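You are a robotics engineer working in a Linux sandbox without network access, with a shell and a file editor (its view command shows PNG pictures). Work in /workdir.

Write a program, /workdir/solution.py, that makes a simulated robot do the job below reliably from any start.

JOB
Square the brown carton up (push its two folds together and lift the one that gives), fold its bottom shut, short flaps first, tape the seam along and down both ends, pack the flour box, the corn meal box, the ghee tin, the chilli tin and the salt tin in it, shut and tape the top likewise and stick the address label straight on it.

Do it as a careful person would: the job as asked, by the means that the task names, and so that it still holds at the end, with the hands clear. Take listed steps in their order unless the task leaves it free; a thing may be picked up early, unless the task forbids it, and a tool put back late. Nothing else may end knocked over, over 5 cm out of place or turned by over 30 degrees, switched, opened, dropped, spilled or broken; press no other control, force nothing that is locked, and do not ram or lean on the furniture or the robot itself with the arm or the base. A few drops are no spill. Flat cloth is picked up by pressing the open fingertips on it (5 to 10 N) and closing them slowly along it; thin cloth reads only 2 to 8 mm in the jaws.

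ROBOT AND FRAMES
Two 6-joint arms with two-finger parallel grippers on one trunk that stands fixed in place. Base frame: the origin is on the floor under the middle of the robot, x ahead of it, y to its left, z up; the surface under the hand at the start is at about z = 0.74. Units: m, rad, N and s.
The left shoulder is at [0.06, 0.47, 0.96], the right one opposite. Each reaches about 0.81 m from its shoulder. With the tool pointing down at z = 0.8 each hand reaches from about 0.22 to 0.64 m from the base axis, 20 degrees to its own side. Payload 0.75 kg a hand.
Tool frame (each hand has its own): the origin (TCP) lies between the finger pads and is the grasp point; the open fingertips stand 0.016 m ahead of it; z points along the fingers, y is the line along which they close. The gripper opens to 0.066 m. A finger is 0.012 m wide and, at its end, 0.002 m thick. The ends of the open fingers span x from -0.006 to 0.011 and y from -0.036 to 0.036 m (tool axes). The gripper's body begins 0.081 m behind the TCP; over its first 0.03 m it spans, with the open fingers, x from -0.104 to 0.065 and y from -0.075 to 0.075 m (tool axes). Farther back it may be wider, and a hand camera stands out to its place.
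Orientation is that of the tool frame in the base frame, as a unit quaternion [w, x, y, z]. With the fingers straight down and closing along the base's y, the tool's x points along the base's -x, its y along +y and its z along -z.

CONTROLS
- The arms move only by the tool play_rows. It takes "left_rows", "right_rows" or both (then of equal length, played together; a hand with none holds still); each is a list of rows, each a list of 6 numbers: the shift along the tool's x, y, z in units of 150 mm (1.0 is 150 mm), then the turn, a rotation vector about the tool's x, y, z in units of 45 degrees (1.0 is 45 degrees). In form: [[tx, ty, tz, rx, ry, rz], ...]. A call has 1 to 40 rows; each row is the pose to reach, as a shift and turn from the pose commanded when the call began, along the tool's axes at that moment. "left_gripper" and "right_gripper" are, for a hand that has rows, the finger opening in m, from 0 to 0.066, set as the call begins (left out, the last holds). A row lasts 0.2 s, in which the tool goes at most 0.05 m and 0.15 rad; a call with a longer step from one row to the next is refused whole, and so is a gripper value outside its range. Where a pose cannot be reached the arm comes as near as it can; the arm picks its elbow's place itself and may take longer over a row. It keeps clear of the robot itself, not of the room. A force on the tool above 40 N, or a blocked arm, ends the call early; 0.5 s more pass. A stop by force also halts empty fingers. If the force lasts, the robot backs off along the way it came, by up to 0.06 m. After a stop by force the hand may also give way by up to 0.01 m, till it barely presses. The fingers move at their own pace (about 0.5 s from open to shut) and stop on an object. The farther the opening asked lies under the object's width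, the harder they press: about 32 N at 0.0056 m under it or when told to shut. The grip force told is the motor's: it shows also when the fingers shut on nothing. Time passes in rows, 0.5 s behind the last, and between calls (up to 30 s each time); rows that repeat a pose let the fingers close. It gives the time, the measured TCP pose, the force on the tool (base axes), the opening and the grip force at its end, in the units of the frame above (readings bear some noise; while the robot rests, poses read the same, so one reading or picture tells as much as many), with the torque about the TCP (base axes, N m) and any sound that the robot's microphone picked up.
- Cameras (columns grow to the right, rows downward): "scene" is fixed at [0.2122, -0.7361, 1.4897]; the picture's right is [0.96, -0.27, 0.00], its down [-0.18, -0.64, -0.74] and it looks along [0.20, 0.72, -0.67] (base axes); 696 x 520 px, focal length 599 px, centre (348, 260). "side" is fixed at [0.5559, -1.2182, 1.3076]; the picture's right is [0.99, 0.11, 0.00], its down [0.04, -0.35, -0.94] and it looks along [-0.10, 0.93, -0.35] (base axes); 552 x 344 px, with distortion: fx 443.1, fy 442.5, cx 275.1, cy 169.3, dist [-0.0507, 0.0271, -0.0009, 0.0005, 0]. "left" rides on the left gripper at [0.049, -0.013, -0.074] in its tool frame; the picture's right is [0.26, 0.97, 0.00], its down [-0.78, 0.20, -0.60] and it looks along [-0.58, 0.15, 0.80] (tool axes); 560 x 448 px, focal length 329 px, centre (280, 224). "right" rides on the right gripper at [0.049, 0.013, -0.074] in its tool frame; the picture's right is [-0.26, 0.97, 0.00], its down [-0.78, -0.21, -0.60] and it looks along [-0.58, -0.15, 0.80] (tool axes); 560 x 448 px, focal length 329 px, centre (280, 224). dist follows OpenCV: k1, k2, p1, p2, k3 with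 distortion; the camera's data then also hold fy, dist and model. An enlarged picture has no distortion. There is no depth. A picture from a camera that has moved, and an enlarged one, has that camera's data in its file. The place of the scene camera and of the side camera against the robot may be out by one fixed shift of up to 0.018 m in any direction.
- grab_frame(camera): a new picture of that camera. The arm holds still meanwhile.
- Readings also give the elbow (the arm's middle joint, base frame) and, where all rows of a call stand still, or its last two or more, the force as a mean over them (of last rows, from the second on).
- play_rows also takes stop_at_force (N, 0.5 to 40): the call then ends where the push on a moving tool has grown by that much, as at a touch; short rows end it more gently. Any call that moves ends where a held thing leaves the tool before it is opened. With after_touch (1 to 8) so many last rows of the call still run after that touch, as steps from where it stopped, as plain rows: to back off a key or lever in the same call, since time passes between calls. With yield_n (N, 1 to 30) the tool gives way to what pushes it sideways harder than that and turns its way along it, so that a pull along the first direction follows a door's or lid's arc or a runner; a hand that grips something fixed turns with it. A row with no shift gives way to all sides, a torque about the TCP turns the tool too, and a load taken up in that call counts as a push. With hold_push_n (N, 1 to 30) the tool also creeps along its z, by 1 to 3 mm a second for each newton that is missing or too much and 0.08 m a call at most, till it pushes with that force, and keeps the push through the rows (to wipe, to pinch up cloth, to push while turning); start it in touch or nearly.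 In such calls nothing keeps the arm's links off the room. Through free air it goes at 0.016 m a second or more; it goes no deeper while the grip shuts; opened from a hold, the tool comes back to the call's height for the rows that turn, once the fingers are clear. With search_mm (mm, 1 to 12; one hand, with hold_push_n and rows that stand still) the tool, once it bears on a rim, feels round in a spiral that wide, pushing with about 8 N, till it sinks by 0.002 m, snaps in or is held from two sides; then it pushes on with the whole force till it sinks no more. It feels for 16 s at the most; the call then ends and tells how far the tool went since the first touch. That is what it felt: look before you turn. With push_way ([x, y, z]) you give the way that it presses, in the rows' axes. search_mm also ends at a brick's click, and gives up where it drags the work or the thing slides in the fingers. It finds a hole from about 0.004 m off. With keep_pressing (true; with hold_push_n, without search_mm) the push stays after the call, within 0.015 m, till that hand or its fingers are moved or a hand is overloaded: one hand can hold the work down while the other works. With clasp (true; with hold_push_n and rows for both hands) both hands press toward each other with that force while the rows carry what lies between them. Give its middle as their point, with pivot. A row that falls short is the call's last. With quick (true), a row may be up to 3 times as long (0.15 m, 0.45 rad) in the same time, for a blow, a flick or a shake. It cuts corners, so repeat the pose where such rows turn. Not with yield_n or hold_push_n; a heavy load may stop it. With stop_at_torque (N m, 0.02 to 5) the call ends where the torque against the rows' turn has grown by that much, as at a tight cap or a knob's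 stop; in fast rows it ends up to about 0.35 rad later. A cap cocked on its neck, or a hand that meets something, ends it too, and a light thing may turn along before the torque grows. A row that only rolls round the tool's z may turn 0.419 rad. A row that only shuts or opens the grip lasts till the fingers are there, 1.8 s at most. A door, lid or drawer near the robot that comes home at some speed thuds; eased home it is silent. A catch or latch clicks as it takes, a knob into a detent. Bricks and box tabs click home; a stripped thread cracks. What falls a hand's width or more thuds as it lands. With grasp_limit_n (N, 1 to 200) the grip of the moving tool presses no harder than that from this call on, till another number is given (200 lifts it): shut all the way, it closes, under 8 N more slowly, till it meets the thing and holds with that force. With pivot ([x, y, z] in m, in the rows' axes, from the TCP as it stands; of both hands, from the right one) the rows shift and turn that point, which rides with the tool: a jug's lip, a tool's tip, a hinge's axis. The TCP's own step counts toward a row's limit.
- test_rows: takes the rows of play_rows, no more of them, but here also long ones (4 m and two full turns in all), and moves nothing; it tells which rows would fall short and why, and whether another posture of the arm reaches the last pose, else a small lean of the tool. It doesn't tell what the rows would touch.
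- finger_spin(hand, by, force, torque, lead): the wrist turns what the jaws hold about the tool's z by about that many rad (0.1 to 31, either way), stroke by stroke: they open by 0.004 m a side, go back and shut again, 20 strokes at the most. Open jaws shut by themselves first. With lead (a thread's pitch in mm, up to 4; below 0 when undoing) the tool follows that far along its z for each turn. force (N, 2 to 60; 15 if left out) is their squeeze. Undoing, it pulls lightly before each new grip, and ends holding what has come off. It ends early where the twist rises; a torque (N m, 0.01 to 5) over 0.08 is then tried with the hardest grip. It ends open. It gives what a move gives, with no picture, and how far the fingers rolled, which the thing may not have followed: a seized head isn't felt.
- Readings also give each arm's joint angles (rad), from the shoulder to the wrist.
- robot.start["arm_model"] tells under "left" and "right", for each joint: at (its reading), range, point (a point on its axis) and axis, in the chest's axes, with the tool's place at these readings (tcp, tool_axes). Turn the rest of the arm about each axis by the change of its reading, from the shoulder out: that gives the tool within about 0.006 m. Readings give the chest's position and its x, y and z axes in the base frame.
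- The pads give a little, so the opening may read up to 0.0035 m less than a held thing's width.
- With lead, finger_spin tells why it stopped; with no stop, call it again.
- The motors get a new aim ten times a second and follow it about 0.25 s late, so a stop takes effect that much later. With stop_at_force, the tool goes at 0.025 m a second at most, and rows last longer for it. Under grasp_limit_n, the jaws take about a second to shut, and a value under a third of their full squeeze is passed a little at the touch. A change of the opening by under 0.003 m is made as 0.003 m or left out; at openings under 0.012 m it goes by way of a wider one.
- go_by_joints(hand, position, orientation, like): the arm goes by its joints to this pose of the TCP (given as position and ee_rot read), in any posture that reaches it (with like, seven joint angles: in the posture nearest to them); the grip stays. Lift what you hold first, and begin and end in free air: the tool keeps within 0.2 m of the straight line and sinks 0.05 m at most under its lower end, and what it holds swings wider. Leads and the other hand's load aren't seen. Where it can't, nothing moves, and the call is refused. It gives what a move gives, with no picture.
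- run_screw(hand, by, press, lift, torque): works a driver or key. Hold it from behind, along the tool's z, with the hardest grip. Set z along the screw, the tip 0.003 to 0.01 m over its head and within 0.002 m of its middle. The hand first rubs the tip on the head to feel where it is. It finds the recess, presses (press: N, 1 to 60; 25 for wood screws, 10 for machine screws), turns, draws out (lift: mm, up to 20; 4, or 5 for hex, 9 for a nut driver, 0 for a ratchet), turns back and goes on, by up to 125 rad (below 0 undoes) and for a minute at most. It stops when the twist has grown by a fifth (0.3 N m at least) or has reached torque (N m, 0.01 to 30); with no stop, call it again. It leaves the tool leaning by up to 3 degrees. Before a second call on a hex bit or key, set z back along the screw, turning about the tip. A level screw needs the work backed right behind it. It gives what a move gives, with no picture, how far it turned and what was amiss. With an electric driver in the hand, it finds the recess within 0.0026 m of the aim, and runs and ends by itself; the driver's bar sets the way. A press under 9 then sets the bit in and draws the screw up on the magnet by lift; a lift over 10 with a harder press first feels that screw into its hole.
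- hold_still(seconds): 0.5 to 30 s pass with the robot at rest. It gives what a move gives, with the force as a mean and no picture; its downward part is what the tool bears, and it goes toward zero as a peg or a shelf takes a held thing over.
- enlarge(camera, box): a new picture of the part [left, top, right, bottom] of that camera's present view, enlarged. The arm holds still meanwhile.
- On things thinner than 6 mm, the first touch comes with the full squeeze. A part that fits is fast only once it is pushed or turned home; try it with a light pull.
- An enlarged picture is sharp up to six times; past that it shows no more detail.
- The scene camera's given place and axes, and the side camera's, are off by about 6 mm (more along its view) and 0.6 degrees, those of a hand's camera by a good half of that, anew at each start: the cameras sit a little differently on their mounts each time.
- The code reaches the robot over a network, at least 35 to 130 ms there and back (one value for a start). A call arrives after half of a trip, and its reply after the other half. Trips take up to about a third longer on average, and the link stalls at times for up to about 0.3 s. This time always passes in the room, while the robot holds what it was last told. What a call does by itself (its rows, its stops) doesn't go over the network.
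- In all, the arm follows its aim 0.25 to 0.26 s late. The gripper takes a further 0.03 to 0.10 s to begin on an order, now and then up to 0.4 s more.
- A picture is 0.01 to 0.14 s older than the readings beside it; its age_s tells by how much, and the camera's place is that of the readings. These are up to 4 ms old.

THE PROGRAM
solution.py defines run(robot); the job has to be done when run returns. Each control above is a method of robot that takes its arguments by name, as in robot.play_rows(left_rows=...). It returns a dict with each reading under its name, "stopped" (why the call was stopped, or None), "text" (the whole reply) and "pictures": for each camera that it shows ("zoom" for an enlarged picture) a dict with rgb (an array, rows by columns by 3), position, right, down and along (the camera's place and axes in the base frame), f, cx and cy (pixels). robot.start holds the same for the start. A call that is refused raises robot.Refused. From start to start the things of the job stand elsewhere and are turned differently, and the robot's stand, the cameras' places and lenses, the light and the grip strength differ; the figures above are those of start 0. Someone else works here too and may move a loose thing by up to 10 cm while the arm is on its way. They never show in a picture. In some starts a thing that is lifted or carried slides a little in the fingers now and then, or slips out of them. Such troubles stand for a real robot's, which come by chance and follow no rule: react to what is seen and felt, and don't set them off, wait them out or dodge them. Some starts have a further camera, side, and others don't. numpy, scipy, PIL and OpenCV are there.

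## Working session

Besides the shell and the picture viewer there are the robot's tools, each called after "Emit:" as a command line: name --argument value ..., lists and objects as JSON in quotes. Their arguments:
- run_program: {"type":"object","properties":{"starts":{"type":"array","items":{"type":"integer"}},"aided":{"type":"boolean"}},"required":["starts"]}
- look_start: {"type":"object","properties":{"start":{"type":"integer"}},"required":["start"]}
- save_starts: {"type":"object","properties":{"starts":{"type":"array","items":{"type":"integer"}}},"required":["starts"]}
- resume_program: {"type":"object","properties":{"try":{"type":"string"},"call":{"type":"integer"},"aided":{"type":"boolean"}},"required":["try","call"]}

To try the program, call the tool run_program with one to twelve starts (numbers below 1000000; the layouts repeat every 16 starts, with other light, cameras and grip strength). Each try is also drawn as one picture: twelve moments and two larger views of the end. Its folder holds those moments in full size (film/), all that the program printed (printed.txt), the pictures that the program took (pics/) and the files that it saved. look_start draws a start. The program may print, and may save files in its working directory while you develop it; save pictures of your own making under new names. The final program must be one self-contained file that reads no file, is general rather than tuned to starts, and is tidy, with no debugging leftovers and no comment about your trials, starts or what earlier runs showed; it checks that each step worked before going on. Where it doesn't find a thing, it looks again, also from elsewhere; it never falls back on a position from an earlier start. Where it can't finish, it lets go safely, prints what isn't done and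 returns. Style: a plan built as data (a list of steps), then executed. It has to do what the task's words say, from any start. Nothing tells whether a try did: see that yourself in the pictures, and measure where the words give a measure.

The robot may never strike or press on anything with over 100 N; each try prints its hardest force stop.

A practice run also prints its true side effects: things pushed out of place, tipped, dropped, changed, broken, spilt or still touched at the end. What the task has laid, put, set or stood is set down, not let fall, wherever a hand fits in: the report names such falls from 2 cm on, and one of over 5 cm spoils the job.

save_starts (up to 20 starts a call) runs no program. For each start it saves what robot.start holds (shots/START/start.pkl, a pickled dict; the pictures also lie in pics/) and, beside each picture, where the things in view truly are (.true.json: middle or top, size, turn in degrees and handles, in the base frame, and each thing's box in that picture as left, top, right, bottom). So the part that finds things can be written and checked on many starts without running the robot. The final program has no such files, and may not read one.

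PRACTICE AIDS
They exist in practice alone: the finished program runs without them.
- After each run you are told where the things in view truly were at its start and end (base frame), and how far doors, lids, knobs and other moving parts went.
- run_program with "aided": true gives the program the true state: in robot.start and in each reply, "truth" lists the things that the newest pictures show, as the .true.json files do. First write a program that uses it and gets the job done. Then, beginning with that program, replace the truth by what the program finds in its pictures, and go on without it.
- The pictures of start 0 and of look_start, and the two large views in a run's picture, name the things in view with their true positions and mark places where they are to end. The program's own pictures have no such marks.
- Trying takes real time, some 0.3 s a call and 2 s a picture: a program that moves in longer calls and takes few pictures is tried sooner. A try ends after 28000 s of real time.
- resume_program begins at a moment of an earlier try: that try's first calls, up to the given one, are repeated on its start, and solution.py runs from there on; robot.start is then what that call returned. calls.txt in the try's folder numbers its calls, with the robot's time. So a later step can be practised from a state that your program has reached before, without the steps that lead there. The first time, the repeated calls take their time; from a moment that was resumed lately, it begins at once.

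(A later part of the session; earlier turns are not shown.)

```bash
cd /workdir/dev/old && cat s1.py s2.py s5.py
```

```text
def rep(b, tag, o):
    L, R = b.L, b.R
    c = truth(b).get("brown carton")
    print(tag, "th", wall(b), "C", c and (mm(c["centre"]), c["yaw"], c["tilt"]), "tips", mm(L.tips - o), mm(R.tips - o), "lag", mm(L.lag), mm(R.lag), "F", round(np.linalg.norm(L.force)), round(np.linalg.norm(R.force)), b.last["stopped"] or "")

def open_up(b):
    o, ex, ey = tframe(b); L, R = b.L, b.R
    left = lambda d, z=0.003, t=14: tip(o + (-0.110 + d) * ex + z * UP, axes(slant(t, ex), x=-ex))
    right = lambda d, z=0.003, t=24: tip(o + (0.260 - d) * ex + z * UP, axes(slant(t, -ex), x=ex))
    b.move({L: [left(-0.012, 0.09), left(-0.012, 0.04)], R: [right(-0.012, 0.09), right(-0.012, 0.04)]}, grips={L: 0.04, R: 0.04})
    b.move({L: left(-0.012), R: right(-0.012)}, step=0.015)
    b.move({L: left(0), R: right(0)}, pushes={L: 5 * ex, R: -5 * ex - 2 * UP}, step=0.008)
    z = 0.012
    for f in (9, 11, 13, 15, 18):
        d = (o + 0.26 * ex - R.tips) @ ex
        z += np.clip(0.024 - (R.tips[2] - TABLE), 0, 0.012)
        b.move({L: left(0), R: right(d, z)}, pushes={L: f * ex, R: -f * ex}, step=0.008); rep(b, f"f{f}", o)
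        if wall(b) > 6: break
    else:
        return False
    adv = lambda th: 0.15 * (1 - math.cos(rad(min(th, 90)))) * np.interp(th, [25, 60], [0, 1]) * 0.95
    arc = lambda th: right(0.15 * (1 - math.cos(rad(th))) + 0.002 - adv(th), 0.15 * math.sin(rad(th)) - np.interp(th, [25, 90], [0.004, 0.020]), np.interp(th, [25, 70], [24, 36]))
    for ths, f in (([25], 10), ([35, 45], 5), ([58, 70, 80, 92], 4)):
        b.move({L: [left(adv(th), np.interp(th, [25, 35, 88], [0.004, 0.008, 0.016]), np.interp(th, [35, 88], [14, 48])) for th in ths], R: [arc(th) for th in ths]}, pushes={L: f * ex, R: -f * ex}, step=0.01); rep(b, f"to{ths[-1]}", o)
    w = 0.05
    def straddle(p, u, t):
        """lower fingertip at p, the other one along u from it"""
        u = unit(u); z = slant(t, -ex)
        return tip(p + w / 2 * u, axes(z - u * (z @ u), y=u))
    def corner(th):
        a = rad(th); d = math.cos(a) * ex + math.sin(a) * UP
        E = o + (0.105 + adv(90)) * ex + 0.0036 * UP + 0.15 * d + 0.0036 * (math.sin(a) * ex + UP) + 0.004 * UP
        t = np.interp(th, [100, 150], [36, 15])
        u = math.sin(rad(t)) * UP - math.cos(rad(t)) * ex
        return straddle(E - w * math.sin(rad(t)) / math.sin(a) * d, u, t), d
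    p = at(R.aim, [0, 0, TIP]) + 0.02 * ey
    print("y axis", R.aim[:3, 1], ey)
    sgn = np.sign(R.aim[:3, 1] @ -ey)
    fix = (lambda T: T) if sgn > 0 else (lambda T: T @ pose([0, 0, 0], rotm(UP, math.pi)))
    b.move({R: [fix(straddle(p, u, 36)) for u in (-ey + 0.3 * UP + 0.05 * ex, -ey + 1.0 * UP, -0.5 * ey + 0.75 * UP - 0.5 * ex, 0.68 * UP - 0.75 * ex)]}, grips={R: w}, pushes={R: -4 * ex}, step=0.008, turn=0.08); rep(b, "rolled", o)
    o2 = o + 0.02 * ey
    cor = lambda th: shifted(fix(corner(th)[0]), 0.02 * ey)
    b.move({R: cor(94)}, pushes={R: -4 * ex - 8 * UP}, rest=1); rep(b, "press", o)
    b.move({L: [shifted(L.aim, -0.03 * ex + 0.04 * UP), shifted(L.aim, -0.14 * ex + 0.2 * UP)]}); rep(b, "left off", o)
    if wall(b) < 80: return False
    top = 137
    b.move({R: [cor(th) for th in np.linspace(94, top, 6)]}, pushes={R: -3 * corner(top)[1] - 4 * UP}, step=0.008); rep(b, f"top{top}", o)
    b.took(b.robot.hold_still(seconds=8))
    b.move({R: [cor(th) for th in np.linspace(top, 94, 6)]}, pushes={R: -3 * UP}, step=0.008); rep(b, "back", o)
    b.move({R: [shifted(R.aim, 0.04 * ex + 0.012 * UP), shifted(R.aim, 0.07 * ex + 0.07 * UP)]}, step=0.012); rep(b, "free", o)
    return True

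def clasp_turn(b, c, u, goal, goal_u, angle, lift, swing=-25, spot=(0, 0.02), tilt=32):
    """c: middle between the short walls; u: level axis toward the left wall; turn about u by angle"""
    L, R = b.L, b.R
    def hands(C, d):
        out = {}
        for arm in b.arms:
            s = arm.side
            T = tip([0, s * (0.112 + d), 0], axes(slant(90 - tilt, -s * Y), x=-UP))
            out[arm] = C @ shifted(swung(T, np.zeros(3), Y, rad(swing)), [spot[0], 0, spot[1]])
        return out
    def frame(p, v, a):
        return pose(p, np.column_stack([np.cross(v, UP), v, UP]) @ rotm(Y, a))
    C0 = frame(c, u, 0)
    path = [frame(c + (goal - c) * s + (lift - (c + (goal - c) * s)[2]) * k * UP, unit(u + (goal_u - u) * s), angle * s) for s, k in ((0, 0.5), (0.15, 0.85), (0.35, 1), (0.6, 1), (0.85, 1), (1, 0.7), (1, 0))]
    far = hands(C0, 0.035)
    for arm in b.arms: b.ready(arm, [shifted(far[arm], 0.12 * UP), far[arm]] + [hands(C, 0)[arm] for C in path])
    b.move(far, grips={L: 0.042, R: 0.042}); rep(b, "beside", c)
    P = {L: -6 * u, R: 6 * u}
    b.move(hands(C0, 0.0), pushes=P, step=0.01); rep(b, "clasp", c)
    b.move({arm: [hands(C, 0.0)[arm] for C in path[:4]] for arm in b.arms}, pushes=P, step=0.015, turn=0.08); rep(b, "half", c)
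    both(b, c + 0.08 * UP, 0.25)
    P = {L: -6 * goal_u, R: 6 * goal_u}
    b.move({arm: [hands(C, 0.0)[arm] for C in path[4:]] for arm in b.arms}, pushes=P, step=0.012, turn=0.08); rep(b, "down", c)
    b.move(hands(path[-1], 0.015), step=0.006); rep(b, "loose", c)
    far = hands(path[-1], 0.05)
    b.move({arm: [far[arm], shifted(far[arm], 0.08 * UP + arm.side * 0.03 * goal_u)] for arm in b.arms}); rep(b, "off", c)

def true_box(b):
    t = truth(b)["brown carton inside"]
    return np.array([t["top"][0], t["top"][1], TABLE]), rad(t["yaw"])
def box_frame(b, near):
    c, yaw = true_box(b)
    return level(c, near + wrap(yaw - near, math.pi))
def carry(b, B, goal, rim):
    """B: x along the seam; the left hand takes the long flap on its -y side"""
    L = b.L
    H = tip([0, -0.077, rim + 0.077 - 0.03], axes(slant(35, -X), y=-Y))
    path = [shifted(blend(B, goal, s), 0.012 * UP) @ H for s in (0, 0.25, 0.5, 0.75, 1)]
    over = shifted(B @ H, 0.06 * UP)
    b.ready(L, [over, B @ H] + path)
    b.move({L: B @ H}, grips={L: 0.05}, step=0.02)
    b.move({}, grips={L: 0}, rest=3); brief(b, "pinch", "L"); state(b)
    b.move({L: path}, step=0.02); brief(b, "carried", "L"); state(b)
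    b.move({L: goal @ H}, step=0.01)
    b.move({}, grips={L: 0.03}, rest=2)
    b.move({L: shifted(goal @ H, 0.06 * UP)}); state(b, "set")
def fold_long(b, B, rim):
    def flap(arm, a, r, t, off=0.005):
        s = -arm.side; a = rad(a)
        d = math.cos(a) * UP - s * math.sin(a) * Y; n = math.sin(a) * UP + s * math.cos(a) * Y
        return B @ tip(rim * UP + s * 0.075 * Y + r * d + off * n, axes(slant(t, -s * Y), x=s * Y))
    R_ = lambda a: np.interp(a, [0, 30, 90], [0.064, 0.064, 0.05])
    for arm in b.arms: b.ready(arm, [shifted(flap(arm, 0, 0.06, 50, 0.035), 0.05 * UP)] + [flap(arm, a, R_(a), 50) for a in (0, 45, 90)])
    b.move({arm: flap(arm, 0, 0.064, 50, 0.03) for arm in b.arms}, grips={b.L: 0.05, b.R: 0.05})
    f = {arm: 0.0 for arm in b.arms}
    for a, more in ((0, 1), (8, 4), (16, 1), (25, 0), (35, 0), (48, 0), (62, 0), (76, 0), (90, 0)):
        n = {arm: B[:3, :3] @ (arm.side * math.cos(rad(a)) * Y - math.sin(rad(a)) * UP) for arm in b.arms}
        b.move({arm: flap(arm, a, R_(a), 50) for arm in b.arms}, pushes={arm: (f[arm] + more) * n[arm] for arm in b.arms}, step=0.012)
        for arm in b.arms: f[arm] = np.clip(f[arm] + more + 0.8 * (arm.lag @ n[arm]) / arm.give(n[arm]), 0, 14)
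        brief(b, f"{a} f={f[b.L]:.1f} {f[b.R]:.1f}"); state(b)
    b.move({}, pushes={arm: -8 * UP for arm in b.arms}, rest=3); brief(b); state(b, "90")
    both(b, at(B, rim * UP), 0.18)
    b.move({arm: [flap(arm, 60, 0.05, 50), flap(arm, 30, 0.06, 50, 0.02), shifted(flap(arm, 0, 0.06, 50, 0.035), 0.05 * UP)] for arm in b.arms}, step=0.02); state(b, "off")
ROLLER = np.array([0.141, -0.050, 0.0])
def gun_at(B, s, z, phi):
    phi = rad(phi)
    x = -math.cos(phi) * UP - math.sin(phi) * X
    y = -math.cos(phi) * X + math.sin(phi) * UP
    R = np.column_stack([x, y, np.cross(x, y)])
    return B @ pose(np.array([s, 0, z]) - R @ ROLLER, R)
def grip_on_gun(be, x):
    return tip([x, -0.0167, -0.026], axes(slant(be, X), y=-Y))
def gun_in_hand(b, H):
    T = truth(b).get("red tape gun")
    if T is None: print("   gun unseen"); return
    G = b.R.T @ inv(H)
    d = G[:3, :3].T @ (np.array(T["centre"]) - G[:3, 3]); e = G[:3, :3].T @ (np.array(T["handles"][0]) - at(G, [-0.0937, -0.0167, 0]))
    print("   gun off: centre", mm(d), "handle", mm(e), "tilt", T["tilt"], "expected", round(deg(math.acos(G[2, 2]))), "gap", b.R.gap)
def take_gun(b, G, then):
    R = b.R
    T = G @ grip_on_gun(30, -0.040)
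    b.ready(R, [shifted(T, 0.2 * UP), backed(T, 0.05), T])
    b.move({R: backed(T, 0.05)}, grips={R: 0.05}); b.move({R: T}, step=0.01); brief(b, "at", "R")
    b.move({}, grips={R: 0}, rest=5); brief(b, "shut", "R"); gun_in_hand(b, grip_on_gun(30, -0.040))
    true_grip(b)
    hold_gun(R, grip_on_gun(46, -0.038))
    b.move({R: shifted(T, 0.28 * UP)}); brief(b, "lift", "R"); true_grip(b)
    print("room", R.room(R.q_aim, then))

def true_grip(b):
    """tool pose in the gun's frame, from the truth"""
    T = truth(b)["red tape gun"]; Ti = inv(b.R.T)
    c, h = at(Ti, T["centre"]), at(Ti, T["handles"][0])
    d = unit(c - h); y = -Y
    x = unit(d - y * (d @ y)); lean = math.asin(d @ y) - math.atan2(0.0167, 0.0937)
    R = np.column_stack([x, y, np.cross(x, y)]) @ rotm(UP, lean)
    H = inv(pose(c, R))
    print("   grip: tips", mm(at(H, [0, 0, TIP])), "beta", round(deg(math.asin(H[0, 2])), 1), "lean", round(deg(lean), 1), "gap", b.R.gap)
    return H

def hold_gun(R, H):
    R.hold(4.0, at(inv(H), [0.025, 0, -0.004]), at(inv(H), ROLLER))

def shift_box(b, B, goal):
    hand = lambda arm, C, d, z=0.065: C @ tip([0, -arm.side * (0.0786 + d), z], axes(slant(30, arm.side * Y), x=-arm.side * Y))
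    path = [blend(B, goal, s) for s in (0.33, 0.66, 1)]
    for arm in b.arms: b.ready(arm, [hand(arm, B, 0.035, 0.16), hand(arm, B, 0.02)] + [hand(arm, C, 0) for C in path])
    b.move({arm: hand(arm, B, 0.02) for arm in b.arms}, grips={b.L: 0.066, b.R: 0.066}); b.settle(*b.arms)
    b.move({arm: hand(arm, B, 0.003) for arm in b.arms}, pushes={arm: arm.side * 5 * B[:3, 1] for arm in b.arms}, step=0.01); state(b, "clasp")
    b.move({arm: [hand(arm, C, 0.003) for C in path] for arm in b.arms}, pushes={arm: arm.side * 5 * goal[:3, 1] for arm in b.arms}, step=0.01, turn=0.05); state(b, "there"); brief(b)
    b.move({arm: hand(arm, goal, 0.02) for arm in b.arms}, step=0.008)
    b.move({arm: hand(arm, goal, 0.035, 0.2) for arm in b.arms}); state(b, "off")
def tape(b, G, top, pn=48):
    L, R = b.L, b.R
    B = box_frame(b, rad(150)); lead = B[:3, 0]
    H = grip_on_gun(46, -0.038)
    then = [gun_at(B, s, top + z, p) @ H for s, z, p in ((-0.15, 0.05, 15), (-0.14, -0.06, 2), (-0.11, 0.02, 15), (0.1, 0.016, 30), (0.12, -0.065, pn))]
    take_gun(b, G, then)
    H = true_grip(b); hold_gun(R, H)
    press = lambda z, s=0.035: B @ tip([s, 0, top + z], axes(slant(20, -X), x=X))
    b.ready(L, [press(0.09), press(0)])
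    b.move({L: press(0.065)}, grips={L: 0.066}); b.settle(L)
    b.move({L: press(0.013)}, pushes={L: -8 * UP}, step=0.01); brief(b, "press", "L"); state(b)
    b.move({L: press(0.013)}, grips={L: 0.035}, pushes={L: -8 * UP}, rest=1)
    b.move({L: press(0.004)}, pushes={L: -18 * UP}, step=0.01, rest=1); brief(b, "press", "L"); state(b)
    B = box_frame(b, rad(150)); lead = B[:3, 0]
    def go(pts, push, tag, **k):
        b.move({R: [gun_at(B, s, top + z, phi) @ H for s, z, phi in pts]}, pushes={R: push}, step=k.pop("step", 0.008), **k)
        print(tag, pts[-1], mm(at(inv(B), at(R.T @ inv(H), ROLLER)) - top * UP), b.last["stopped"] or "", end=""); state(b)
    go([(-0.16, 0.06, 12)], 0 * UP, "over", step=0.03); H = true_grip(b); hold_gun(R, H)
    go([(-0.15, -0.02, 4), (-0.14, -0.055, 2)], 0 * UP, "beside", step=0.02); b.settle(R)
    go([(-0.125, -0.06, 2)], 4 * lead, "wall")
    go([(-0.125, -0.004, 5)], 4 * lead + 2 * UP, "edge")
    go([(-0.125, 0.01, 10), (-0.118, 0.022, 15)], 1 * lead + 3 * UP, "edge")
    go([(-0.105, 0.022, 16), (-0.095, 0.016, 16)], 1 * lead - 3 * UP, "top")
    go([(-0.045, 0.016, 12)], -7 * UP, "top")
    b.move({L: press(0.01)}, rest=1)
    b.move({L: [press(0.03, 0.06), press(0.07, 0.12), shifted(press(0.08, 0.12), -0.16 * B[:3, 1])]}); state(b, "off")
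    side = lambda z, s=0.0: B @ tip([s, -0.05, top + z], axes(slant(48, Y), x=-Y))
    b.ready(L, [shifted(side(0.05), -0.04 * B[:3, 1]), side(0)])
    b.move({L: side(0.025)}, grips={L: 0.05})
    b.move({L: side(0.004)}, pushes={L: -14 * UP}, step=0.01); state(b, "side")
    for s, phi in ((0.0, 16), (0.03, 20), (0.06, 24), (0.10, 30)): go([(s, 0.016, phi)], -7 * UP, "top")
    go([(0.115, 0.014, 36), (0.128, 0.010, pn - 6)], -3.5 * UP, "edge")
    go([(0.126, -0.004, pn)], -1 * UP - 2 * lead, "edge")
    go([(0.120, -0.006, pn)], -1 * UP - 6 * lead, "edge")
    for z in (-0.025, -0.045, -0.065): go([(0.120, z, pn)], -1 * UP - 6 * lead, "wall")
    both(b, at(B, [0.11, 0, top]), 0.15)
    go([(0.14, -0.06, pn)], 0 * UP, "off")
    b.move({R: [shifted(R.aim, 0.13 * B[:3, 1] + 0.02 * UP), shifted(R.aim, 0.2 * B[:3, 1] + 0.15 * UP)]}, step=0.02); state(b, "away")
    b.move({L: side(0.01)}); b.move({L: [side(0.05), shifted(side(0.08), 0.1 * Y)]}); state(b)
    H = true_grip(b); hold_gun(R, H); R.trim = np.zeros(3)
    b.move({R: [shifted(G @ H, 0.25 * UP - 0.03 * Y), shifted(G @ H, 0.04 * UP)]}); b.settle(R)
    b.move({R: shifted(G @ H, 0.002 * UP)}, step=0.008)
    R.hold(None); b.move({R: G @ H}, rest=1)
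    b.move({}, grips={R: 0.045}, rest=2)
    b.move({R: [backed(R.aim, 0.06), shifted(backed(R.aim, 0.08), 0.15 * UP)]}); print(truth(b).get("red tape gun"))
```

```bash
cd /workdir/dev/old && cat s4.py e21.py e22.py e25.py
```

```text
def top_hand(arm, kind, a):
    """Outward normal, hinge distance, sideways offset and hand orientation for a top flap at angle a."""
    if kind == "long":
        o = -arm.side * Y
        return o, 0.075, 0.032 * arm.side * X, axes(slant(np.interp(a, [-12, 20, 70], [0, 20, 28]), -o), x=o)
    o = arm.side * X
    if arm.side > 0:
        return o, 0.105, -0.01 * Y, axes(slant(np.interp(a, [-12, 10, 120], [5, 25, 15]), -X), x=-Y)
    return o, 0.105, -0.01 * Y, axes(unit(slant(22, -Y) + 0.1 * X), x=Y)
def on_flap(B, rim, arm, kind, a, off=0.005):
    o, h, aside, R = top_hand(arm, kind, a); t = rad(a)
    if a > 0:
        r = np.interp(a, [30, 90], [0.062, 0.05 if kind == "long" else 0.045])
        p = rim * UP + h * o + r * (math.cos(t) * UP - math.sin(t) * o) + off * (math.sin(t) * UP + math.cos(t) * o)
    else:
        p = (rim + 0.077 * math.cos(t) - 0.016) * UP + (h - 0.077 * math.sin(t) + off + 0.003) * o
    return B @ tip(p + aside, R)
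def in_flap(B, rim, arm, kind, a, off=0.004):
    o, h, aside, R = top_hand(arm, kind, 20); t = rad(a)
    if kind == "long":
        R = axes(slant(25, -o) - 0.15 * X * (arm.side > 0), x=o)
        off += max(0, 0.017 * math.tan(rad(25 + a)))
    r = np.interp(-a, [90, 125], [0.06, 0.055])
    return B @ tip(rim * UP + h * o + r * (math.cos(t) * UP - math.sin(t) * o) - off * (math.sin(t) * UP + math.cos(t) * o) + aside, R)
def splay2(b, B, rim, kind, upto):
    P = lambda arm, a, off=0.004: in_flap(B, rim, arm, kind, a, off)
    def normal(arm, a):
        t = rad(min(a, -25 if kind == "long" else -20)); return B[:3, :3] @ (math.sin(t) * UP + math.cos(t) * top_hand(arm, kind, 0)[0])
    for arm in b.arms: b.ready(arm, [shifted(P(arm, 0, 0.028), 0.06 * UP)] + [P(arm, a) for a in (0, -45, -90, upto)])
    g = 0.05 if kind == "long" else 0
    b.move({arm: P(arm, 0, 0.028) for arm in b.arms}, grips={b.L: g, b.R: g})
    follow(b, [(-a, m) for a, m in ((0, 1), (8, 3), (16, 1), (25, 0), (35, 0), (48, 0), (62, 0), (76, 0), (90, 0), (102, 0), (114, 0), (125, 0)) if a <= -upto], P, normal)
    b.move({arm: [P(arm, -80), P(arm, -50, 0.015), shifted(P(arm, -40, 0.02), 0.08 * UP)] for arm in b.arms}, step=0.02); state(b, "off")
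def item(b, name):
    t = truth(b)[name]
    return level([*t["centre"][:2], TABLE], rad(t["yaw"]))
GOODS = {"flour box": (0.054, 0.042), "corn meal box": (0.054, 0.042), "ghee tin": (0.054, 0.042), "chilli tin": (0.046, 0.036), "salt tin": (0.046, 0.036)}

def pack(b, name, s, y, z, turn, lean):
    L = b.L; w, h = GOODS[name]
    H = tip([0, 0, h - 0.019], axes(slant(lean, -X), x=X))
    def frame():
        I = item(b, name); p = I[:3, 3]
        out = math.atan2(p[1] - 0.47, p[0] - 0.06)
        yaw = math.atan2(I[1, 1], I[0, 1]) if "box" in name else out
        return level(p, out + wrap(yaw - out, math.pi) + math.pi)
    for attempt in range(3):
        I = frame()
        b.ready(L, [shifted(I @ H, 0.10 * UP), I @ H, shifted(I @ H, 0.2 * UP)])
        b.move({L: shifted(I @ H, 0.045 * UP)}, grips={L: 0.066})
        if apart(I, frame())[0] > 0.004: print("moved"); continue
        b.settle(L)
        b.move({L: I @ H}, step=0.01); brief(b, "at", "L")
        b.move({}, grips={L: 0}, rest=4, grasp_limit_n=15); brief(b, "shut", "L"); print(b.last["left_gripper_force"])
        b.move({L: shifted(I @ H, 0.03 * UP)}, step=0.01)
        if not b.last["stopped"]: b.move({L: shifted(I @ H, 0.2 * UP)})
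        brief(b, "up", "L")
        if L.gap > w - 0.005 and not b.last["stopped"]: break
        b.took(b.robot.hold_still(seconds=1)); print(truth(b).get(name))
    t = truth(b).get(name); print(t and (mm(at(inv(L.T @ inv(H)), t["centre"])), t["yaw"], t["tilt"]))
    B = box_frame(b, rad(150))
    goal = B @ level([s, y, z], rad(turn))
    L.trim = np.zeros(3)
    print("room", L.room(L.q_aim, [shifted(goal @ H, 0.2 * UP), goal @ H]))
    b.move({L: [shifted(goal @ H, 0.2 * UP), shifted(goal @ H, (0.12 - z) * UP)]}); b.settle(L)
    b.move({L: shifted(goal @ H, 0.004 * UP)}, step=0.012); brief(b, "in", "L"); state(b)
    t = truth(b).get(name); print(t and (mm(at(inv(B), t["centre"])), round(deg(wrap(rad(t["yaw"]) - math.atan2(B[1, 1], B[0, 1]), math.pi))), t["tilt"]))
    b.move({}, grips={L: L.gap + 0.009}, rest=2)
    b.move({L: shifted(goal @ H, 0.05 * UP)}, step=0.015); b.move({L: shifted(goal @ H, 0.2 * UP)}); state(b)
    t = truth(b).get(name); print(t and (mm(at(inv(B), t["centre"])), round(deg(wrap(rad(t["yaw"]) - math.atan2(B[1, 1], B[0, 1]), math.pi))), t["tilt"]))
def true_box(b):
    cs, ys = [], []
    for n, t in truth(b).items():
        if "carton" in n and "flap" in n and abs(t["axis"][2]) < 0.3:
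            p, a = np.array(t["pivot"]), unit(t["axis"])
            lo = 0.866 if b.memo.get("inverted") else 0.79
            inward = np.cross(a, UP if p[2] > lo else -UP); short = "left" in n or "right" in n
            cs.append(p + (0.105 if short else 0.075) * inward)
            if not short: ys.append(math.atan2(a[1], a[0]))
    if "brown carton" in truth(b): ys = [rad(truth(b)["brown carton"]["yaw"])]
    if not cs or not ys: return b.memo["box"]
    c = np.mean(cs, 0); c[2] = TABLE
    b.memo["box"] = c, ys[0]
    return c, ys[0]
def presser(B, rim, s, z, lean=53, off=20, y=-0.012):
    return B @ tip([s, y, rim + z], axes(slant(lean, -X * math.cos(rad(off)) + Y * math.sin(rad(off))), x=Y * math.cos(rad(off)) + X * math.sin(rad(off))))
def follow(b, stages, pose_of, normal_of, most=14, arms=None, f=None):
    arms = arms or b.arms
    f = f or {arm: 0.0 for arm in arms}
    for a, more in stages:
        n = {arm: normal_of(arm, a) for arm in arms}
        b.move({arm: pose_of(arm, a) for arm in arms}, pushes={arm: (f[arm] + more) * n[arm] for arm in arms}, step=0.012)
        if b.last["stopped"]: break
        for arm in arms: f[arm] = np.clip(f[arm] + more + 0.8 * (arm.lag @ n[arm]) / arm.give(n[arm]), 0, most)
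        print(a, [f"{f[arm]:.1f} {mm(arm.lag)}" for arm in arms], end=""); state(b)
    return f
def shut_top(b):
    L, R = b.L, b.R
    B = box_frame(b, rad(150)); rim = 0.099
    def normal(kind):
        return lambda arm, a: B[:3, :3] @ -(math.cos(rad(max(a, 0))) * top_hand(arm, kind, 0)[0] + math.sin(rad(max(a, 0))) * UP)
    P = lambda arm, a, off=0.005: on_flap(B, rim, arm, "short", a, off)
    for arm in b.arms: b.ready(arm, [shifted(P(arm, -53, 0.025), 0.06 * UP)] + [P(arm, a) for a in (-53, 0, 45, 95)])
    b.move({arm: P(arm, -53, 0.025) for arm in b.arms}, grips={L: 0, R: 0})
    f = follow(b, ((-50, 0), (-36, 1), (-22, 1), (-8, 1), (4, 0), (16, 0), (28, 0), (40, 0), (52, 0), (64, 0), (77, 0), (90, 0), (97, 0)), P, normal("short"))
    follow(b, ((110, 0), (125, 0)), P, normal("short"), arms=[R], f=f)
    b.took(b.robot.hold_still(seconds=10))
    b.move({arm: [P(arm, 80), P(arm, 50, 0.015), shifted(P(arm, 40, 0.02), 0.08 * UP)] for arm in b.arms}, step=0.02); state(b, "off")
    B = box_frame(b, rad(150))
    Q = lambda arm, a, off=0.005: on_flap(B, 0.1025, arm, "long", a, off)
    b.move({R: shifted(Q(R, -58, 0.03), 0.12 * UP)})
    b.ready(R, [shifted(Q(R, -58, 0.025), 0.06 * UP)] + [Q(R, a) for a in (-58, 0, 45, 90)])
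    off = deg(math.atan2(B[1, 0], B[0, 0])) - 146
    H = lambda s, z: presser(B, rim, s, z, 46, off, -0.055)
    b.ready(L, [H(-0.046, 0.1), H(-0.046, 0.04), H(-0.046, -0.02)])
    b.move({L: H(-0.046, 0.052)}); b.settle(L)
    for s, z, f in ((-0.046, 0.025, 2), (-0.046, 0.01, 5), (-0.048, -0.004, 7), (-0.05, -0.010, 9)):
        b.move({L: H(s, z)}, pushes={L: -f * UP}, step=0.01); brief(b, "press", "L"); state(b)
    both(b, at(B, rim * UP), 0.18)
    b.move({R: Q(R, -58, 0.025)}, grips={R: 0.04})
    f = follow(b, ((-50, 0), (-36, 1), (-22, 1), (-8, 1), (4, 0), (14, 0), (24, 0), (33, 0), (42, 0)), Q, normal("long"), arms=[R])
    both(b, at(B, rim * UP), 0.18)
    b.move({L: [shifted(H(-0.05, 0.02), -0.005 * B[:3, 1]), shifted(H(-0.05, 0.12), -0.04 * B[:3, 1])]}, step=0.015); state(b, "left off")
    follow(b, ((52, 0), (63, 0), (75, 0), (90, 0)), Q, normal("long"), arms=[R], f=f)
    b.move({}, pushes={R: -12 * UP})
    b.ready(L, [shifted(Q(L, -58, 0.025), 0.06 * UP)] + [Q(L, a) for a in (-58, 0, 45, 90)])
    b.move({L: Q(L, -58, 0.025)}, grips={L: 0.04})
    follow(b, ((-50, 0), (-36, 1), (-22, 1), (-8, 1), (4, 0), (16, 0), (28, 0), (40, 0), (52, 0), (64, 0), (77, 0), (90, 0), (90, 0)), Q, normal("long"), arms=[L])
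    both(b, at(B, rim * UP), 0.18)
    b.move({arm: [Q(arm, 60), Q(arm, 30, 0.02), shifted(Q(arm, 20, 0.035), 0.05 * UP)] for arm in b.arms}, step=0.02); state(b, "off")
RESUME = 50
def frames(b, tag):
    T = truth(b); c = T.get("brown carton"); i = T.get("brown carton inside")
    print(tag, c and (mm(c["centre"]), c["yaw"], c["tilt"]), i and (mm(i["top"]), i["yaw"]), "L", mm(b.L.lag), "R", mm(b.R.lag), "gap", b.L.gap, b.R.gap)
def main(b):
    L, R = b.L, b.R
    B, H = b.memo["B"], b.memo["H"]; lead = B[:3, 0]; top = 0.1788
    side = lambda z, s=0.0: B @ tip([s, -0.05, top + z], axes(slant(48, Y), x=-Y))
    b.move({L: side(0.01)}); b.move({L: [side(0.05), shifted(side(0.08), 0.1 * Y)]})
    H = true_grip(b); hold_gun(R, H)
    G = level([0.506, -0.183, 0.769], rad(-1))
    b.move({R: [shifted(G @ H, 0.25 * UP - 0.03 * Y), shifted(G @ H, 0.04 * UP)]}); brief(b, "over", "R")
    b.move({R: shifted(G @ H, 0.002 * UP)}, step=0.008); brief(b, "down", "R"); print(truth(b).get("red tape gun"))
    R.hold(None); b.move({R: G @ H}, rest=1); print(truth(b).get("red tape gun"))
    b.move({}, grips={R: 0.045}, rest=2); print(truth(b).get("red tape gun"))
    b.move({R: [backed(R.aim, 0.06), shifted(backed(R.aim, 0.08), 0.15 * UP)]}); print(truth(b).get("red tape gun"))
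    B = box_frame(b, rad(150))
    spot = np.array([0.035, 0, 0.145])
    def hands(C, d):
        return {arm: C @ shifted(swung(tip([0, -arm.side * (0.0786 + d), 0], axes(slant(87, arm.side * Y), x=-UP)), np.zeros(3), Y, rad(45)), spot) for arm in b.arms}
    mid = np.array([0, 0, 0.1])
    def C(a, h): return B @ swung(pose(-mid + h * UP), h * UP, Y, -rad(a))
    path = [C(0, 0.1), C(0, 0.125), C(20, 0.15), C(45, 0.16), C(70, 0.15), C(90, 0.125), C(90, 0.1086)]
    far = hands(B, 0.035)
    for arm in b.arms: b.ready(arm, [shifted(far[arm], 0.10 * UP), far[arm]] + [hands(c, 0)[arm] for c in path])
    b.move(far, grips={L: 0.042, R: 0.042}); frames(b, "beside")
    P = {arm: arm.side * 6 * B[:3, 1] for arm in b.arms}
    b.move(hands(B, 0), pushes=P, step=0.01); frames(b, "clasp")
    b.move({arm: [hands(c, 0)[arm] for c in path[:4]] for arm in b.arms}, pushes=P, step=0.015, turn=0.08); frames(b, "half")
    both(b, at(B, 0.12 * UP), 0.25)
    b.move({arm: [hands(c, 0)[arm] for c in path[4:]] for arm in b.arms}, pushes=P, step=0.012, turn=0.08); frames(b, "down")
    b.move(hands(path[-1], 0.015), step=0.006); frames(b, "loose")
    far = hands(path[-1], 0.04)
    b.move({arm: [far[arm], shifted(far[arm], 0.17 * UP)] for arm in b.arms}); frames(b, "off")
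    b.swing(R, R.park, R.q_park)
    both(b, at(B, 0.12 * UP), 0.25)
    E = path[-1]; print("expected inside", mm(at(E, [0, 0, 0.171])))
    # pinch the upper short flap: in the bottom-up frame it hangs at x=+0.105, z 0..0.077
    Hh = tip([0.105, 0, 0.03], axes(UP * math.cos(rad(20)) + Y * math.sin(rad(20)), y=X))
    if (E @ Hh)[1, 0] > 0: Hh = Hh @ level([0, 0, 0], math.pi)
    goal = level([0.385, 0.0, TABLE], rad(150)) @ pose([0, 0, 0.1788], rotm(Y, math.pi))
    def between(s):
        M = blend(E @ pose(mid), goal @ pose(mid), s) @ pose(-mid)
        low = min(at(M, [x, 0, z])[2] for x in (-0.109, 0.109) for z in (0, 0.179))
        return shifted(M, (TABLE + 0.015 - low) * UP)
    path = [between(s) @ Hh for s in np.linspace(0, 1, 7)] + [goal @ Hh]
    b.ready(L, [backed(E @ Hh, 0.06), E @ Hh] + path)
    b.move({L: E @ Hh}, grips={L: 0.05}, step=0.015)
    b.move({}, grips={L: 0}, rest=3); frames(b, "pinch")
    b.move({L: path[:4]}, step=0.015, turn=0.08); frames(b, "half"); both(b, at(B, 0.12 * UP), 0.25)
    b.move({L: path[4:]}, step=0.012, turn=0.08); frames(b, "down")
    b.move({}, grips={L: 0.03}, rest=2)
    b.move({L: backed(L.aim, 0.07)}); frames(b, "set"); state(b); both(b, at(B, 0.12 * UP), 0.25)
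RESUME = 52
def frames(b, tag):
    T = truth(b); c = T.get("brown carton"); i = T.get("brown carton inside")
    print(tag, c and (mm(c["centre"]), c["yaw"], c["tilt"]), i and (mm(i["top"]), i["yaw"]), "L", mm(b.L.lag), "R", mm(b.R.lag), "gap", b.L.gap, b.R.gap)
def state(b, tag=""):
    T = truth(b); out = []
    for n, t in T.items():
        if n == "brown carton": out.append(f"C{mm(t['centre'])} y{t['yaw']:.0f} t{t['tilt']}")
        elif "top flap" in n: out.append(n.split()[2][0].upper() + f"t={t['now']:.0f}")
    print("   ", tag, " ".join(sorted(out)))
def splay(b, B, rim, upto):
    def flap(arm, a, r, t, off=0.004):
        s = -arm.side; a = rad(a)
        d = math.cos(a) * UP + s * math.sin(a) * Y; n = math.sin(a) * UP - s * math.cos(a) * Y
        return B @ tip(rim * UP + s * 0.075 * Y + r * d + off * n, axes(slant(t, -s * Y), x=s * Y))
    t = 38
    off = lambda a: 0.004 + max(0, 0.017 * math.tan(rad(t - a)))
    for arm in b.arms: b.ready(arm, [shifted(flap(arm, 0, 0.06, t, 0.03), 0.06 * UP)] + [flap(arm, a, 0.06, t) for a in (0, 45, 90)])
    b.move({arm: flap(arm, 0, 0.06, t, 0.028) for arm in b.arms}, grips={b.L: 0.05, b.R: 0.05})
    f = {arm: 0.0 for arm in b.arms}
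    for a, more in ((0, 1), (8, 3), (16, 1), (25, 0), (35, 0), (48, 0), (62, 0), (76, 0), (90, 0), (105, 0)):
        if a > upto: break
        n = {arm: B[:3, :3] @ (-arm.side * math.cos(rad(max(a, t))) * Y - math.sin(rad(max(a, t))) * UP) for arm in b.arms}
        b.move({arm: flap(arm, a, 0.06, t, off(a)) for arm in b.arms}, pushes={arm: (f[arm] + more) * n[arm] for arm in b.arms}, step=0.012)
        for arm in b.arms: f[arm] = np.clip(f[arm] + more + 0.8 * (arm.lag @ n[arm]) / arm.give(n[arm]), 0, 14)
        print(f"{a} f={f[b.L]:.1f} {f[b.R]:.1f}", mm(b.L.lag), mm(b.R.lag)); state(b)
    both(b, at(B, rim * UP), 0.2)
    b.move({arm: [flap(arm, 60, 0.06, t), flap(arm, 30, 0.06, t, 0.02), shifted(flap(arm, 20, 0.06, t, 0.02), 0.08 * UP)] for arm in b.arms}, step=0.02); state(b, "off")
def main(b):
    L, R = b.L, b.R
    b.took(b.robot.hold_still(seconds=0.5))
    b.swing(L, L.park, L.q_park)
    mid = np.array([0, 0, 0.1])
    E = level([0.37, 0.01, TABLE], rad(150)) @ swung(pose(-mid + 0.1086 * UP), 0.1086 * UP, Y, -rad(90))
    E = shifted(E, np.array([0.326, 0.025, 0.955]) - at(E, [0.105, 0, 0.04]))
    Hh = tip([0.105, 0, 0.03], axes(UP * math.cos(rad(35)) - Y * math.sin(rad(35)), y=-X))
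    goal = level([0.385, 0.01, TABLE], rad(150)) @ pose([0, 0, 0.1788], rotm(Y, math.pi))
    def between(s):
        M = blend(E @ pose(mid), goal @ pose(mid), s) @ pose(-mid)
        low = min(at(M, [x, 0, z])[2] for x in (-0.109, 0.109) for z in (0, 0.179))
        return shifted(M, (TABLE + 0.02 - low) * UP)
    path = [between(s) @ Hh for s in np.linspace(0, 1, 7)] + [goal @ Hh]
    b.ready(R, [backed(E @ Hh, 0.07), E @ Hh] + path)
    b.move({R: E @ Hh}, grips={R: 0.05}, step=0.015)
    b.move({}, grips={R: 0}, rest=3); frames(b, "pinch")
    b.move({R: path[:4]}, step=0.015, turn=0.08); frames(b, "half"); both(b, at(goal, 0.06 * UP), 0.25)
    b.move({R: path[4:7]}, step=0.012, turn=0.08); frames(b, "over"); state(b)
    b.move({R: path[7]}, step=0.008, turn=0.08); frames(b, "down")
    b.move({}, grips={R: 0.03}, rest=2)
    b.move({R: backed(R.aim, 0.07)}); frames(b, "set"); state(b)
    for n, t in truth(b).items():
        if "carton" in n: print(t)
    B = box_frame(b, rad(150)); print(B[:3, 3])
    b.memo["B"] = B
    splay(b, B, 0.1025, 90)
    both(b, at(B, 0.1 * UP), 0.2)
RESUME = 53
def main(b):
    for a in b.arms: a.trim = np.zeros(3)
    b.took(b.robot.hold_still(seconds=0.5))
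    B = box_frame(b, rad(150))
    splay2(b, B, 0.1025, "long", -102)
    B = box_frame(b, rad(150))
    splay2(b, B, 0.099, "short", -102)
    b.move({b.R: b.R.park, b.L: b.L.park})
    for a in (("ghee tin", -0.058, 0.031, 0.0072, -40, 15), ("chilli tin", -0.058, -0.035, 0.0072, 40, 15), ("salt tin", -0.008, 0, 0.0072, 0, 15), ("flour box", 0.053, 0, 0.0072, 90, 0), ("corn meal box", 0.053, 0, 0.0492, 90, 0)):
        print("==", a[0]); pack(b, *a)
    b.move({b.L: b.L.park}); both(b, at(B, 0.1 * UP), 0.2)
```

```bash
cd /workdir/dev/old && cat e34.py e39.py e40.py e20.py e19.py
```

```text
RESUME = 71
def true_gun(b, G):
    """true gun pose, G being a guess"""
    t = truth(b).get("red tape gun")
    if not t: return None
    c, h = np.array(t["centre"]), np.array(t["handles"][0]); d = unit(c - h)
    ct = math.cos(rad(t["tilt"]))
    best = min((abs(z[2] - ct) + 0.02 * np.linalg.norm(z - G[:3, 2]), tuple(z)) for z in (rotm(d, a) @ unit(G[:3, 2] - d * (d @ G[:3, 2])) for a in np.radians(np.arange(-20, 20, 0.25))))
    z = np.array(best[1]); x = rotm(z, -math.atan2(0.0167, 0.0937)) @ d
    return pose(c, axes(z, x=x))
def main(b):
    L, R = b.L, b.R; top = 0.105
    b.took(b.robot.hold_still(seconds=0.5))
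    B = box_frame(b, rad(150)); lead = B[:3, 0]
    H = tip([-0.038, -0.016, -0.026], rotm(UP, rad(2.2)) @ axes(slant(46.4, X), y=-Y))
    def go(pts, push, tag, bias=0, y=0, **k):
        b.move({R: [shifted(swung(gun_at(B, s, top + z, phi), at(B, [s, 0, 0]), UP, rad(bias)), y * B[:3, 1]) @ H for s, z, phi in pts]}, pushes={R: push}, step=k.pop("step", 0.008), **k)
        G = inv(B) @ R.T @ inv(H); r = at(G, ROLLER) - top * UP
        T = true_gun(b, R.T @ inv(H)); x = ""
        if T is not None:
            T = inv(B) @ T; x = f"true {mm(at(T, ROLLER) - top * UP)} axis {np.round(T[:3, 2], 2)} phi {deg(math.atan2(-T[0, 0], -T[2, 0])):.0f}"
        print(tag, pts[-1], mm(r), "gap", round(R.gap * 1000, 1), x, b.last["stopped"] or "")
    side = lambda z, s=0.0: B @ tip([s, -0.05, top + z], axes(slant(48, Y), x=-Y))
    look = lambda: snap(b, "side", at(B, [0.12, 0, top - 0.03]), 0.06)
    pn = 58; k = 13
    go([(0.115, 0.014, 42), (0.128, 0.010, pn - 6)], -3.5 * UP, "edge", k * 0.6, -0.008)
    go([(0.128, -0.004, pn)], -1 * UP - 2 * lead, "edge", k, -0.010)
    go([(0.122, 0.0, pn)], -1 * UP - 7 * lead, "edge", k, -0.013)
    for z in (-0.012, -0.024, -0.036, -0.045): go([(0.122, z, pn)], -1 * UP - 7 * lead, "wall", k, -0.013)
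    go([(0.14, -0.04, pn)], 0 * UP, "off", k)
    b.move({R: [shifted(R.aim, 0.13 * B[:3, 1] + 0.02 * UP), shifted(R.aim, 0.2 * B[:3, 1] + 0.15 * UP)]}, step=0.02); state(b, "away")
    b.move({L: side(0.01)}); b.move({L: [side(0.05), shifted(side(0.08), 0.1 * Y)]})
    T = look_pose("left", at(B, [0.26, -0.05, 0.26]), at(B, [0.08, 0, 0.08]), -UP)
    b.ready(b.L, [T]); snap(b, "left")
RESUME = 68
def lab(b, tag, B=None):
    t = truth(b).get("address label")
    brief(b, tag, "R")
    if t: print("    label", mm(t["centre"] if B is None else at(inv(B), t["centre"])), t["yaw"], t["tilt"], t["foot_top_z"], "in hand", mm(at(inv(b.R.T), t["centre"])))
def main(b):
    L, R = b.L, b.R
    b.took(b.robot.hold_still(seconds=0.5))
    b.ready(L, [L.park])
    B = box_frame(b, rad(150)); top = 0.105
    F = level([0.438, -0.37, 0.815], rad(26))
    H = tip([-0.057 + 0.010, 0, 0.0], axes(slant(52, X), y=-UP))
    b.ready(R, [shifted(F @ H, 0.10 * UP), shifted(F @ H, -0.03 * F[:3, 0]), F @ H])
    print(np.round(R.q, 1), np.round(R.q_aim, 1))
    b.move({R: backed(F @ H, 0.03)}, grips={R: 0.035}); b.settle(R)
    b.move({R: F @ H}, step=0.01); lab(b, "at")
    b.move({}, grips={R: 0}, rest=4); lab(b, "shut")
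    b.move({R: shifted(F @ H, 0.03 * UP + 0.005 * F[:3, 0])}, step=0.005); lab(b, "lift")
    b.move({R: shifted(F @ H, 0.16 * UP + 0.02 * F[:3, 0])}, step=0.01); lab(b, "up")
    far = -0.057
    def hand(a, lean=48, z=0.0):
        return B @ tip([far + 0.104 * math.cos(rad(a)), 0.034, top + 0.104 * math.sin(rad(a)) + z], axes(slant(lean, -X), y=-UP))
    way = [hand(50, z=0.05), hand(50), hand(25), hand(0, z=0.004)]
    R.trim = np.zeros(3)
    print(R.room(R.q_aim, way), [(round(R.room(q, way), 2), np.round(q, 1).tolist()) for q in R.postures(way[0])], np.round(R.q, 1))
    b.ready(R, way); print(np.round(R.q, 1), np.round(R.q_aim, 1))
    look = lambda: snap(b, "side", at(B, [0, 0.03, top + 0.03]), 0.11)
    b.move({R: hand(50, z=0.02)}); b.settle(R); lab(b, "over", B); look()
    for a in (50, 38, 25, 12):
        b.move({R: hand(a)}, step=0.008); lab(b, a, B)
        if a in (38,): look()
    b.move({R: hand(0, z=0.004)}, pushes={R: -2 * UP}, step=0.008); lab(b, 0, B); look()
    b.move({R: shifted(R.aim, 0.002 * UP)}, grips={R: 0.012}, rest=2); lab(b, "open", B); look()
    b.move({R: shifted(R.aim, 0.03 * B[:3, 0] + 0.006 * UP)}, step=0.006); lab(b, "back", B); look()
    b.move({R: shifted(R.aim, 0.02 * B[:3, 0] + 0.06 * UP)}); lab(b, "off", B); look()
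def main(b):
    L, R = b.L, b.R
    o, ex, ey = tframe(b); c = o + 0.075 * ex
    out = []; rng = np.random.default_rng(1)
    T0 = truth(b)
    for arm in (R, L):
        n = 0
        for tries in range(400):
            az = rng.uniform(-math.pi, math.pi); el = rng.uniform(0, 0.6); d = rng.uniform(0.33, 0.42)
            eye = c + d * (math.cos(el) * UP + math.sin(el) * heading(az))
            if eye[0] > c[0] + 0.05: continue
            T = look_pose(arm.name, eye, c, heading(rng.uniform(-2.2, 2.2)))
            T = swung(T, eye, T[:3, :3] @ CAM[arm.name][:3, 0], -0.2)
            if at(T, HAND)[:, 2].min() < 0.86 or at(T, HAND)[:, 0].max() > c[0] + 0.15 or at(T, HAND)[:, 0].min() < 0.16: continue
            Q = [q for q in arm.postures(T) if arm.room(q, [T]) > 0.2 and q[2] > 0.7 and q[2] < 2.5]
            if not Q: continue
            b.ready(arm, [T])
            r = b.robot.grab_frame(camera=arm.name)
            out.append((arm.name, arm.q.copy(), arm.T.copy(), r["pictures"][arm.name], r.get("truth")))
            n += 1
            if n >= 12: break
        b.ready(arm, [arm.park])
        if arm is R: pass
    pickle.dump((T0, b.robot.start["arm_model"], out), open("views.pkl", "wb"))
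def main(b, inner=main):
    for arm in b.arms: b.ready(arm, [arm.park])
    b.move({}, grips={b.L: 0.066, b.R: 0.066}); b.move({b.L: shifted(b.L.aim, [0, 0.12, 0])}); b.move({b.R: shifted(b.R.aim, [0, -0.0, 0])})
    inner(b)
RESUME = 50
def main(b):
    L, R = b.L, b.R
    B, H = b.memo["B"], b.memo["H"]; lead = B[:3, 0]; top = 0.1788; rim = 0.9165 - TABLE
    def go(pts, push, tag, **k):
        b.move({R: [gun_at(B, s, top + z, phi) @ H for s, z, phi in pts]}, pushes={R: push}, step=k.pop("step", 0.008), **k)
        h = true_grip(b); roll = at(inv(B), at(R.T @ inv(h), ROLLER)) - top * UP
        brief(b, f"{tag} {pts[-1]} t={b.last['clock']} roller={mm(roll)}", "R")
    look = lambda s, z: snap(b, "side", at(B, [s, 0, top + z]), 0.06)
    for p in [(0.125, -0.06, 58), (0.125, -0.07, 50), (0.125, -0.08, 42), (0.128, -0.085, 34), (0.132, -0.09, 26), (0.134, -0.095, 18), (0.138, -0.10, 10), (0.14, -0.11, 10), (0.14, -0.12, 10)]:
        go([p], 0 * UP, "cut"); look(0.12, -0.07)
        if "snap" in b.last.get("heard", ""): break
RESUME = 48
def main(b):
    L, R = b.L, b.R
    B, H = b.memo["B"], b.memo["H"]; lead = B[:3, 0]; top = 0.1788; rim = 0.9165 - TABLE
    def go(pts, push, tag, **k):
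        b.move({R: [gun_at(B, s, top + z, phi) @ H for s, z, phi in pts]}, pushes={R: push}, step=k.pop("step", 0.008), **k)
        h = true_grip(b); roll = at(inv(B), at(R.T @ inv(h), ROLLER)) - top * UP
        brief(b, f"{tag} t={b.last['clock']} roller={mm(roll)}", "R")
    look = lambda s, z: snap(b, "side", at(B, [s, 0, top + z]), 0.06)
    side = lambda z, s=0.0: B @ tip([s, -0.05, top + z], axes(slant(48, Y), x=-Y))
    print("give", R.give(lead), R.give(UP))
    go([(0.10, 0.016, 32)], -7 * UP, "lean")
    go([(0.115, 0.014, 40), (0.128, 0.010, 48)], -3.5 * UP, "edge")
    go([(0.126, -0.004, 58)], -1 * UP - 2 * lead, "edge")
    go([(0.120, -0.006, 58)], -1 * UP - 6 * lead, "edge"); state(b); look(0.11, 0)
    for z in (-0.02, -0.035, -0.05, -0.065):
        go([(0.120, z, 58)], -1 * UP - 6 * lead, "wall"); state(b)
    look(0.11, -0.03)
    for phi in (50, 42, 36, 30, 24):
        go([(0.120, -0.065, phi)], -1 * UP - 6 * lead, f"cut {phi}"); state(b)
        if "snap" in b.last.get("heard", ""): break
    look(0.11, -0.03)
    for p in [(0.145, -0.06, 26), (0.145, -0.02, 26), (0.145, 0.04, 20)]: go([p], 0 * UP, f"away")
    b.move({R: shifted(R.aim, [0.1, -0.3, 0.0])}); brief(b)
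    b.move({L: [side(0.04), shifted(side(0.08), 0.1 * Y)]})
    T = look_pose("left", at(B, [0.28, -0.03, top + 0.1]), at(B, [0.11, 0, top - 0.03]), -UP)
    b.ready(L, [T]); snap(b, "left"); snap(b, "scene", at(B, top * UP), 0.15)
```

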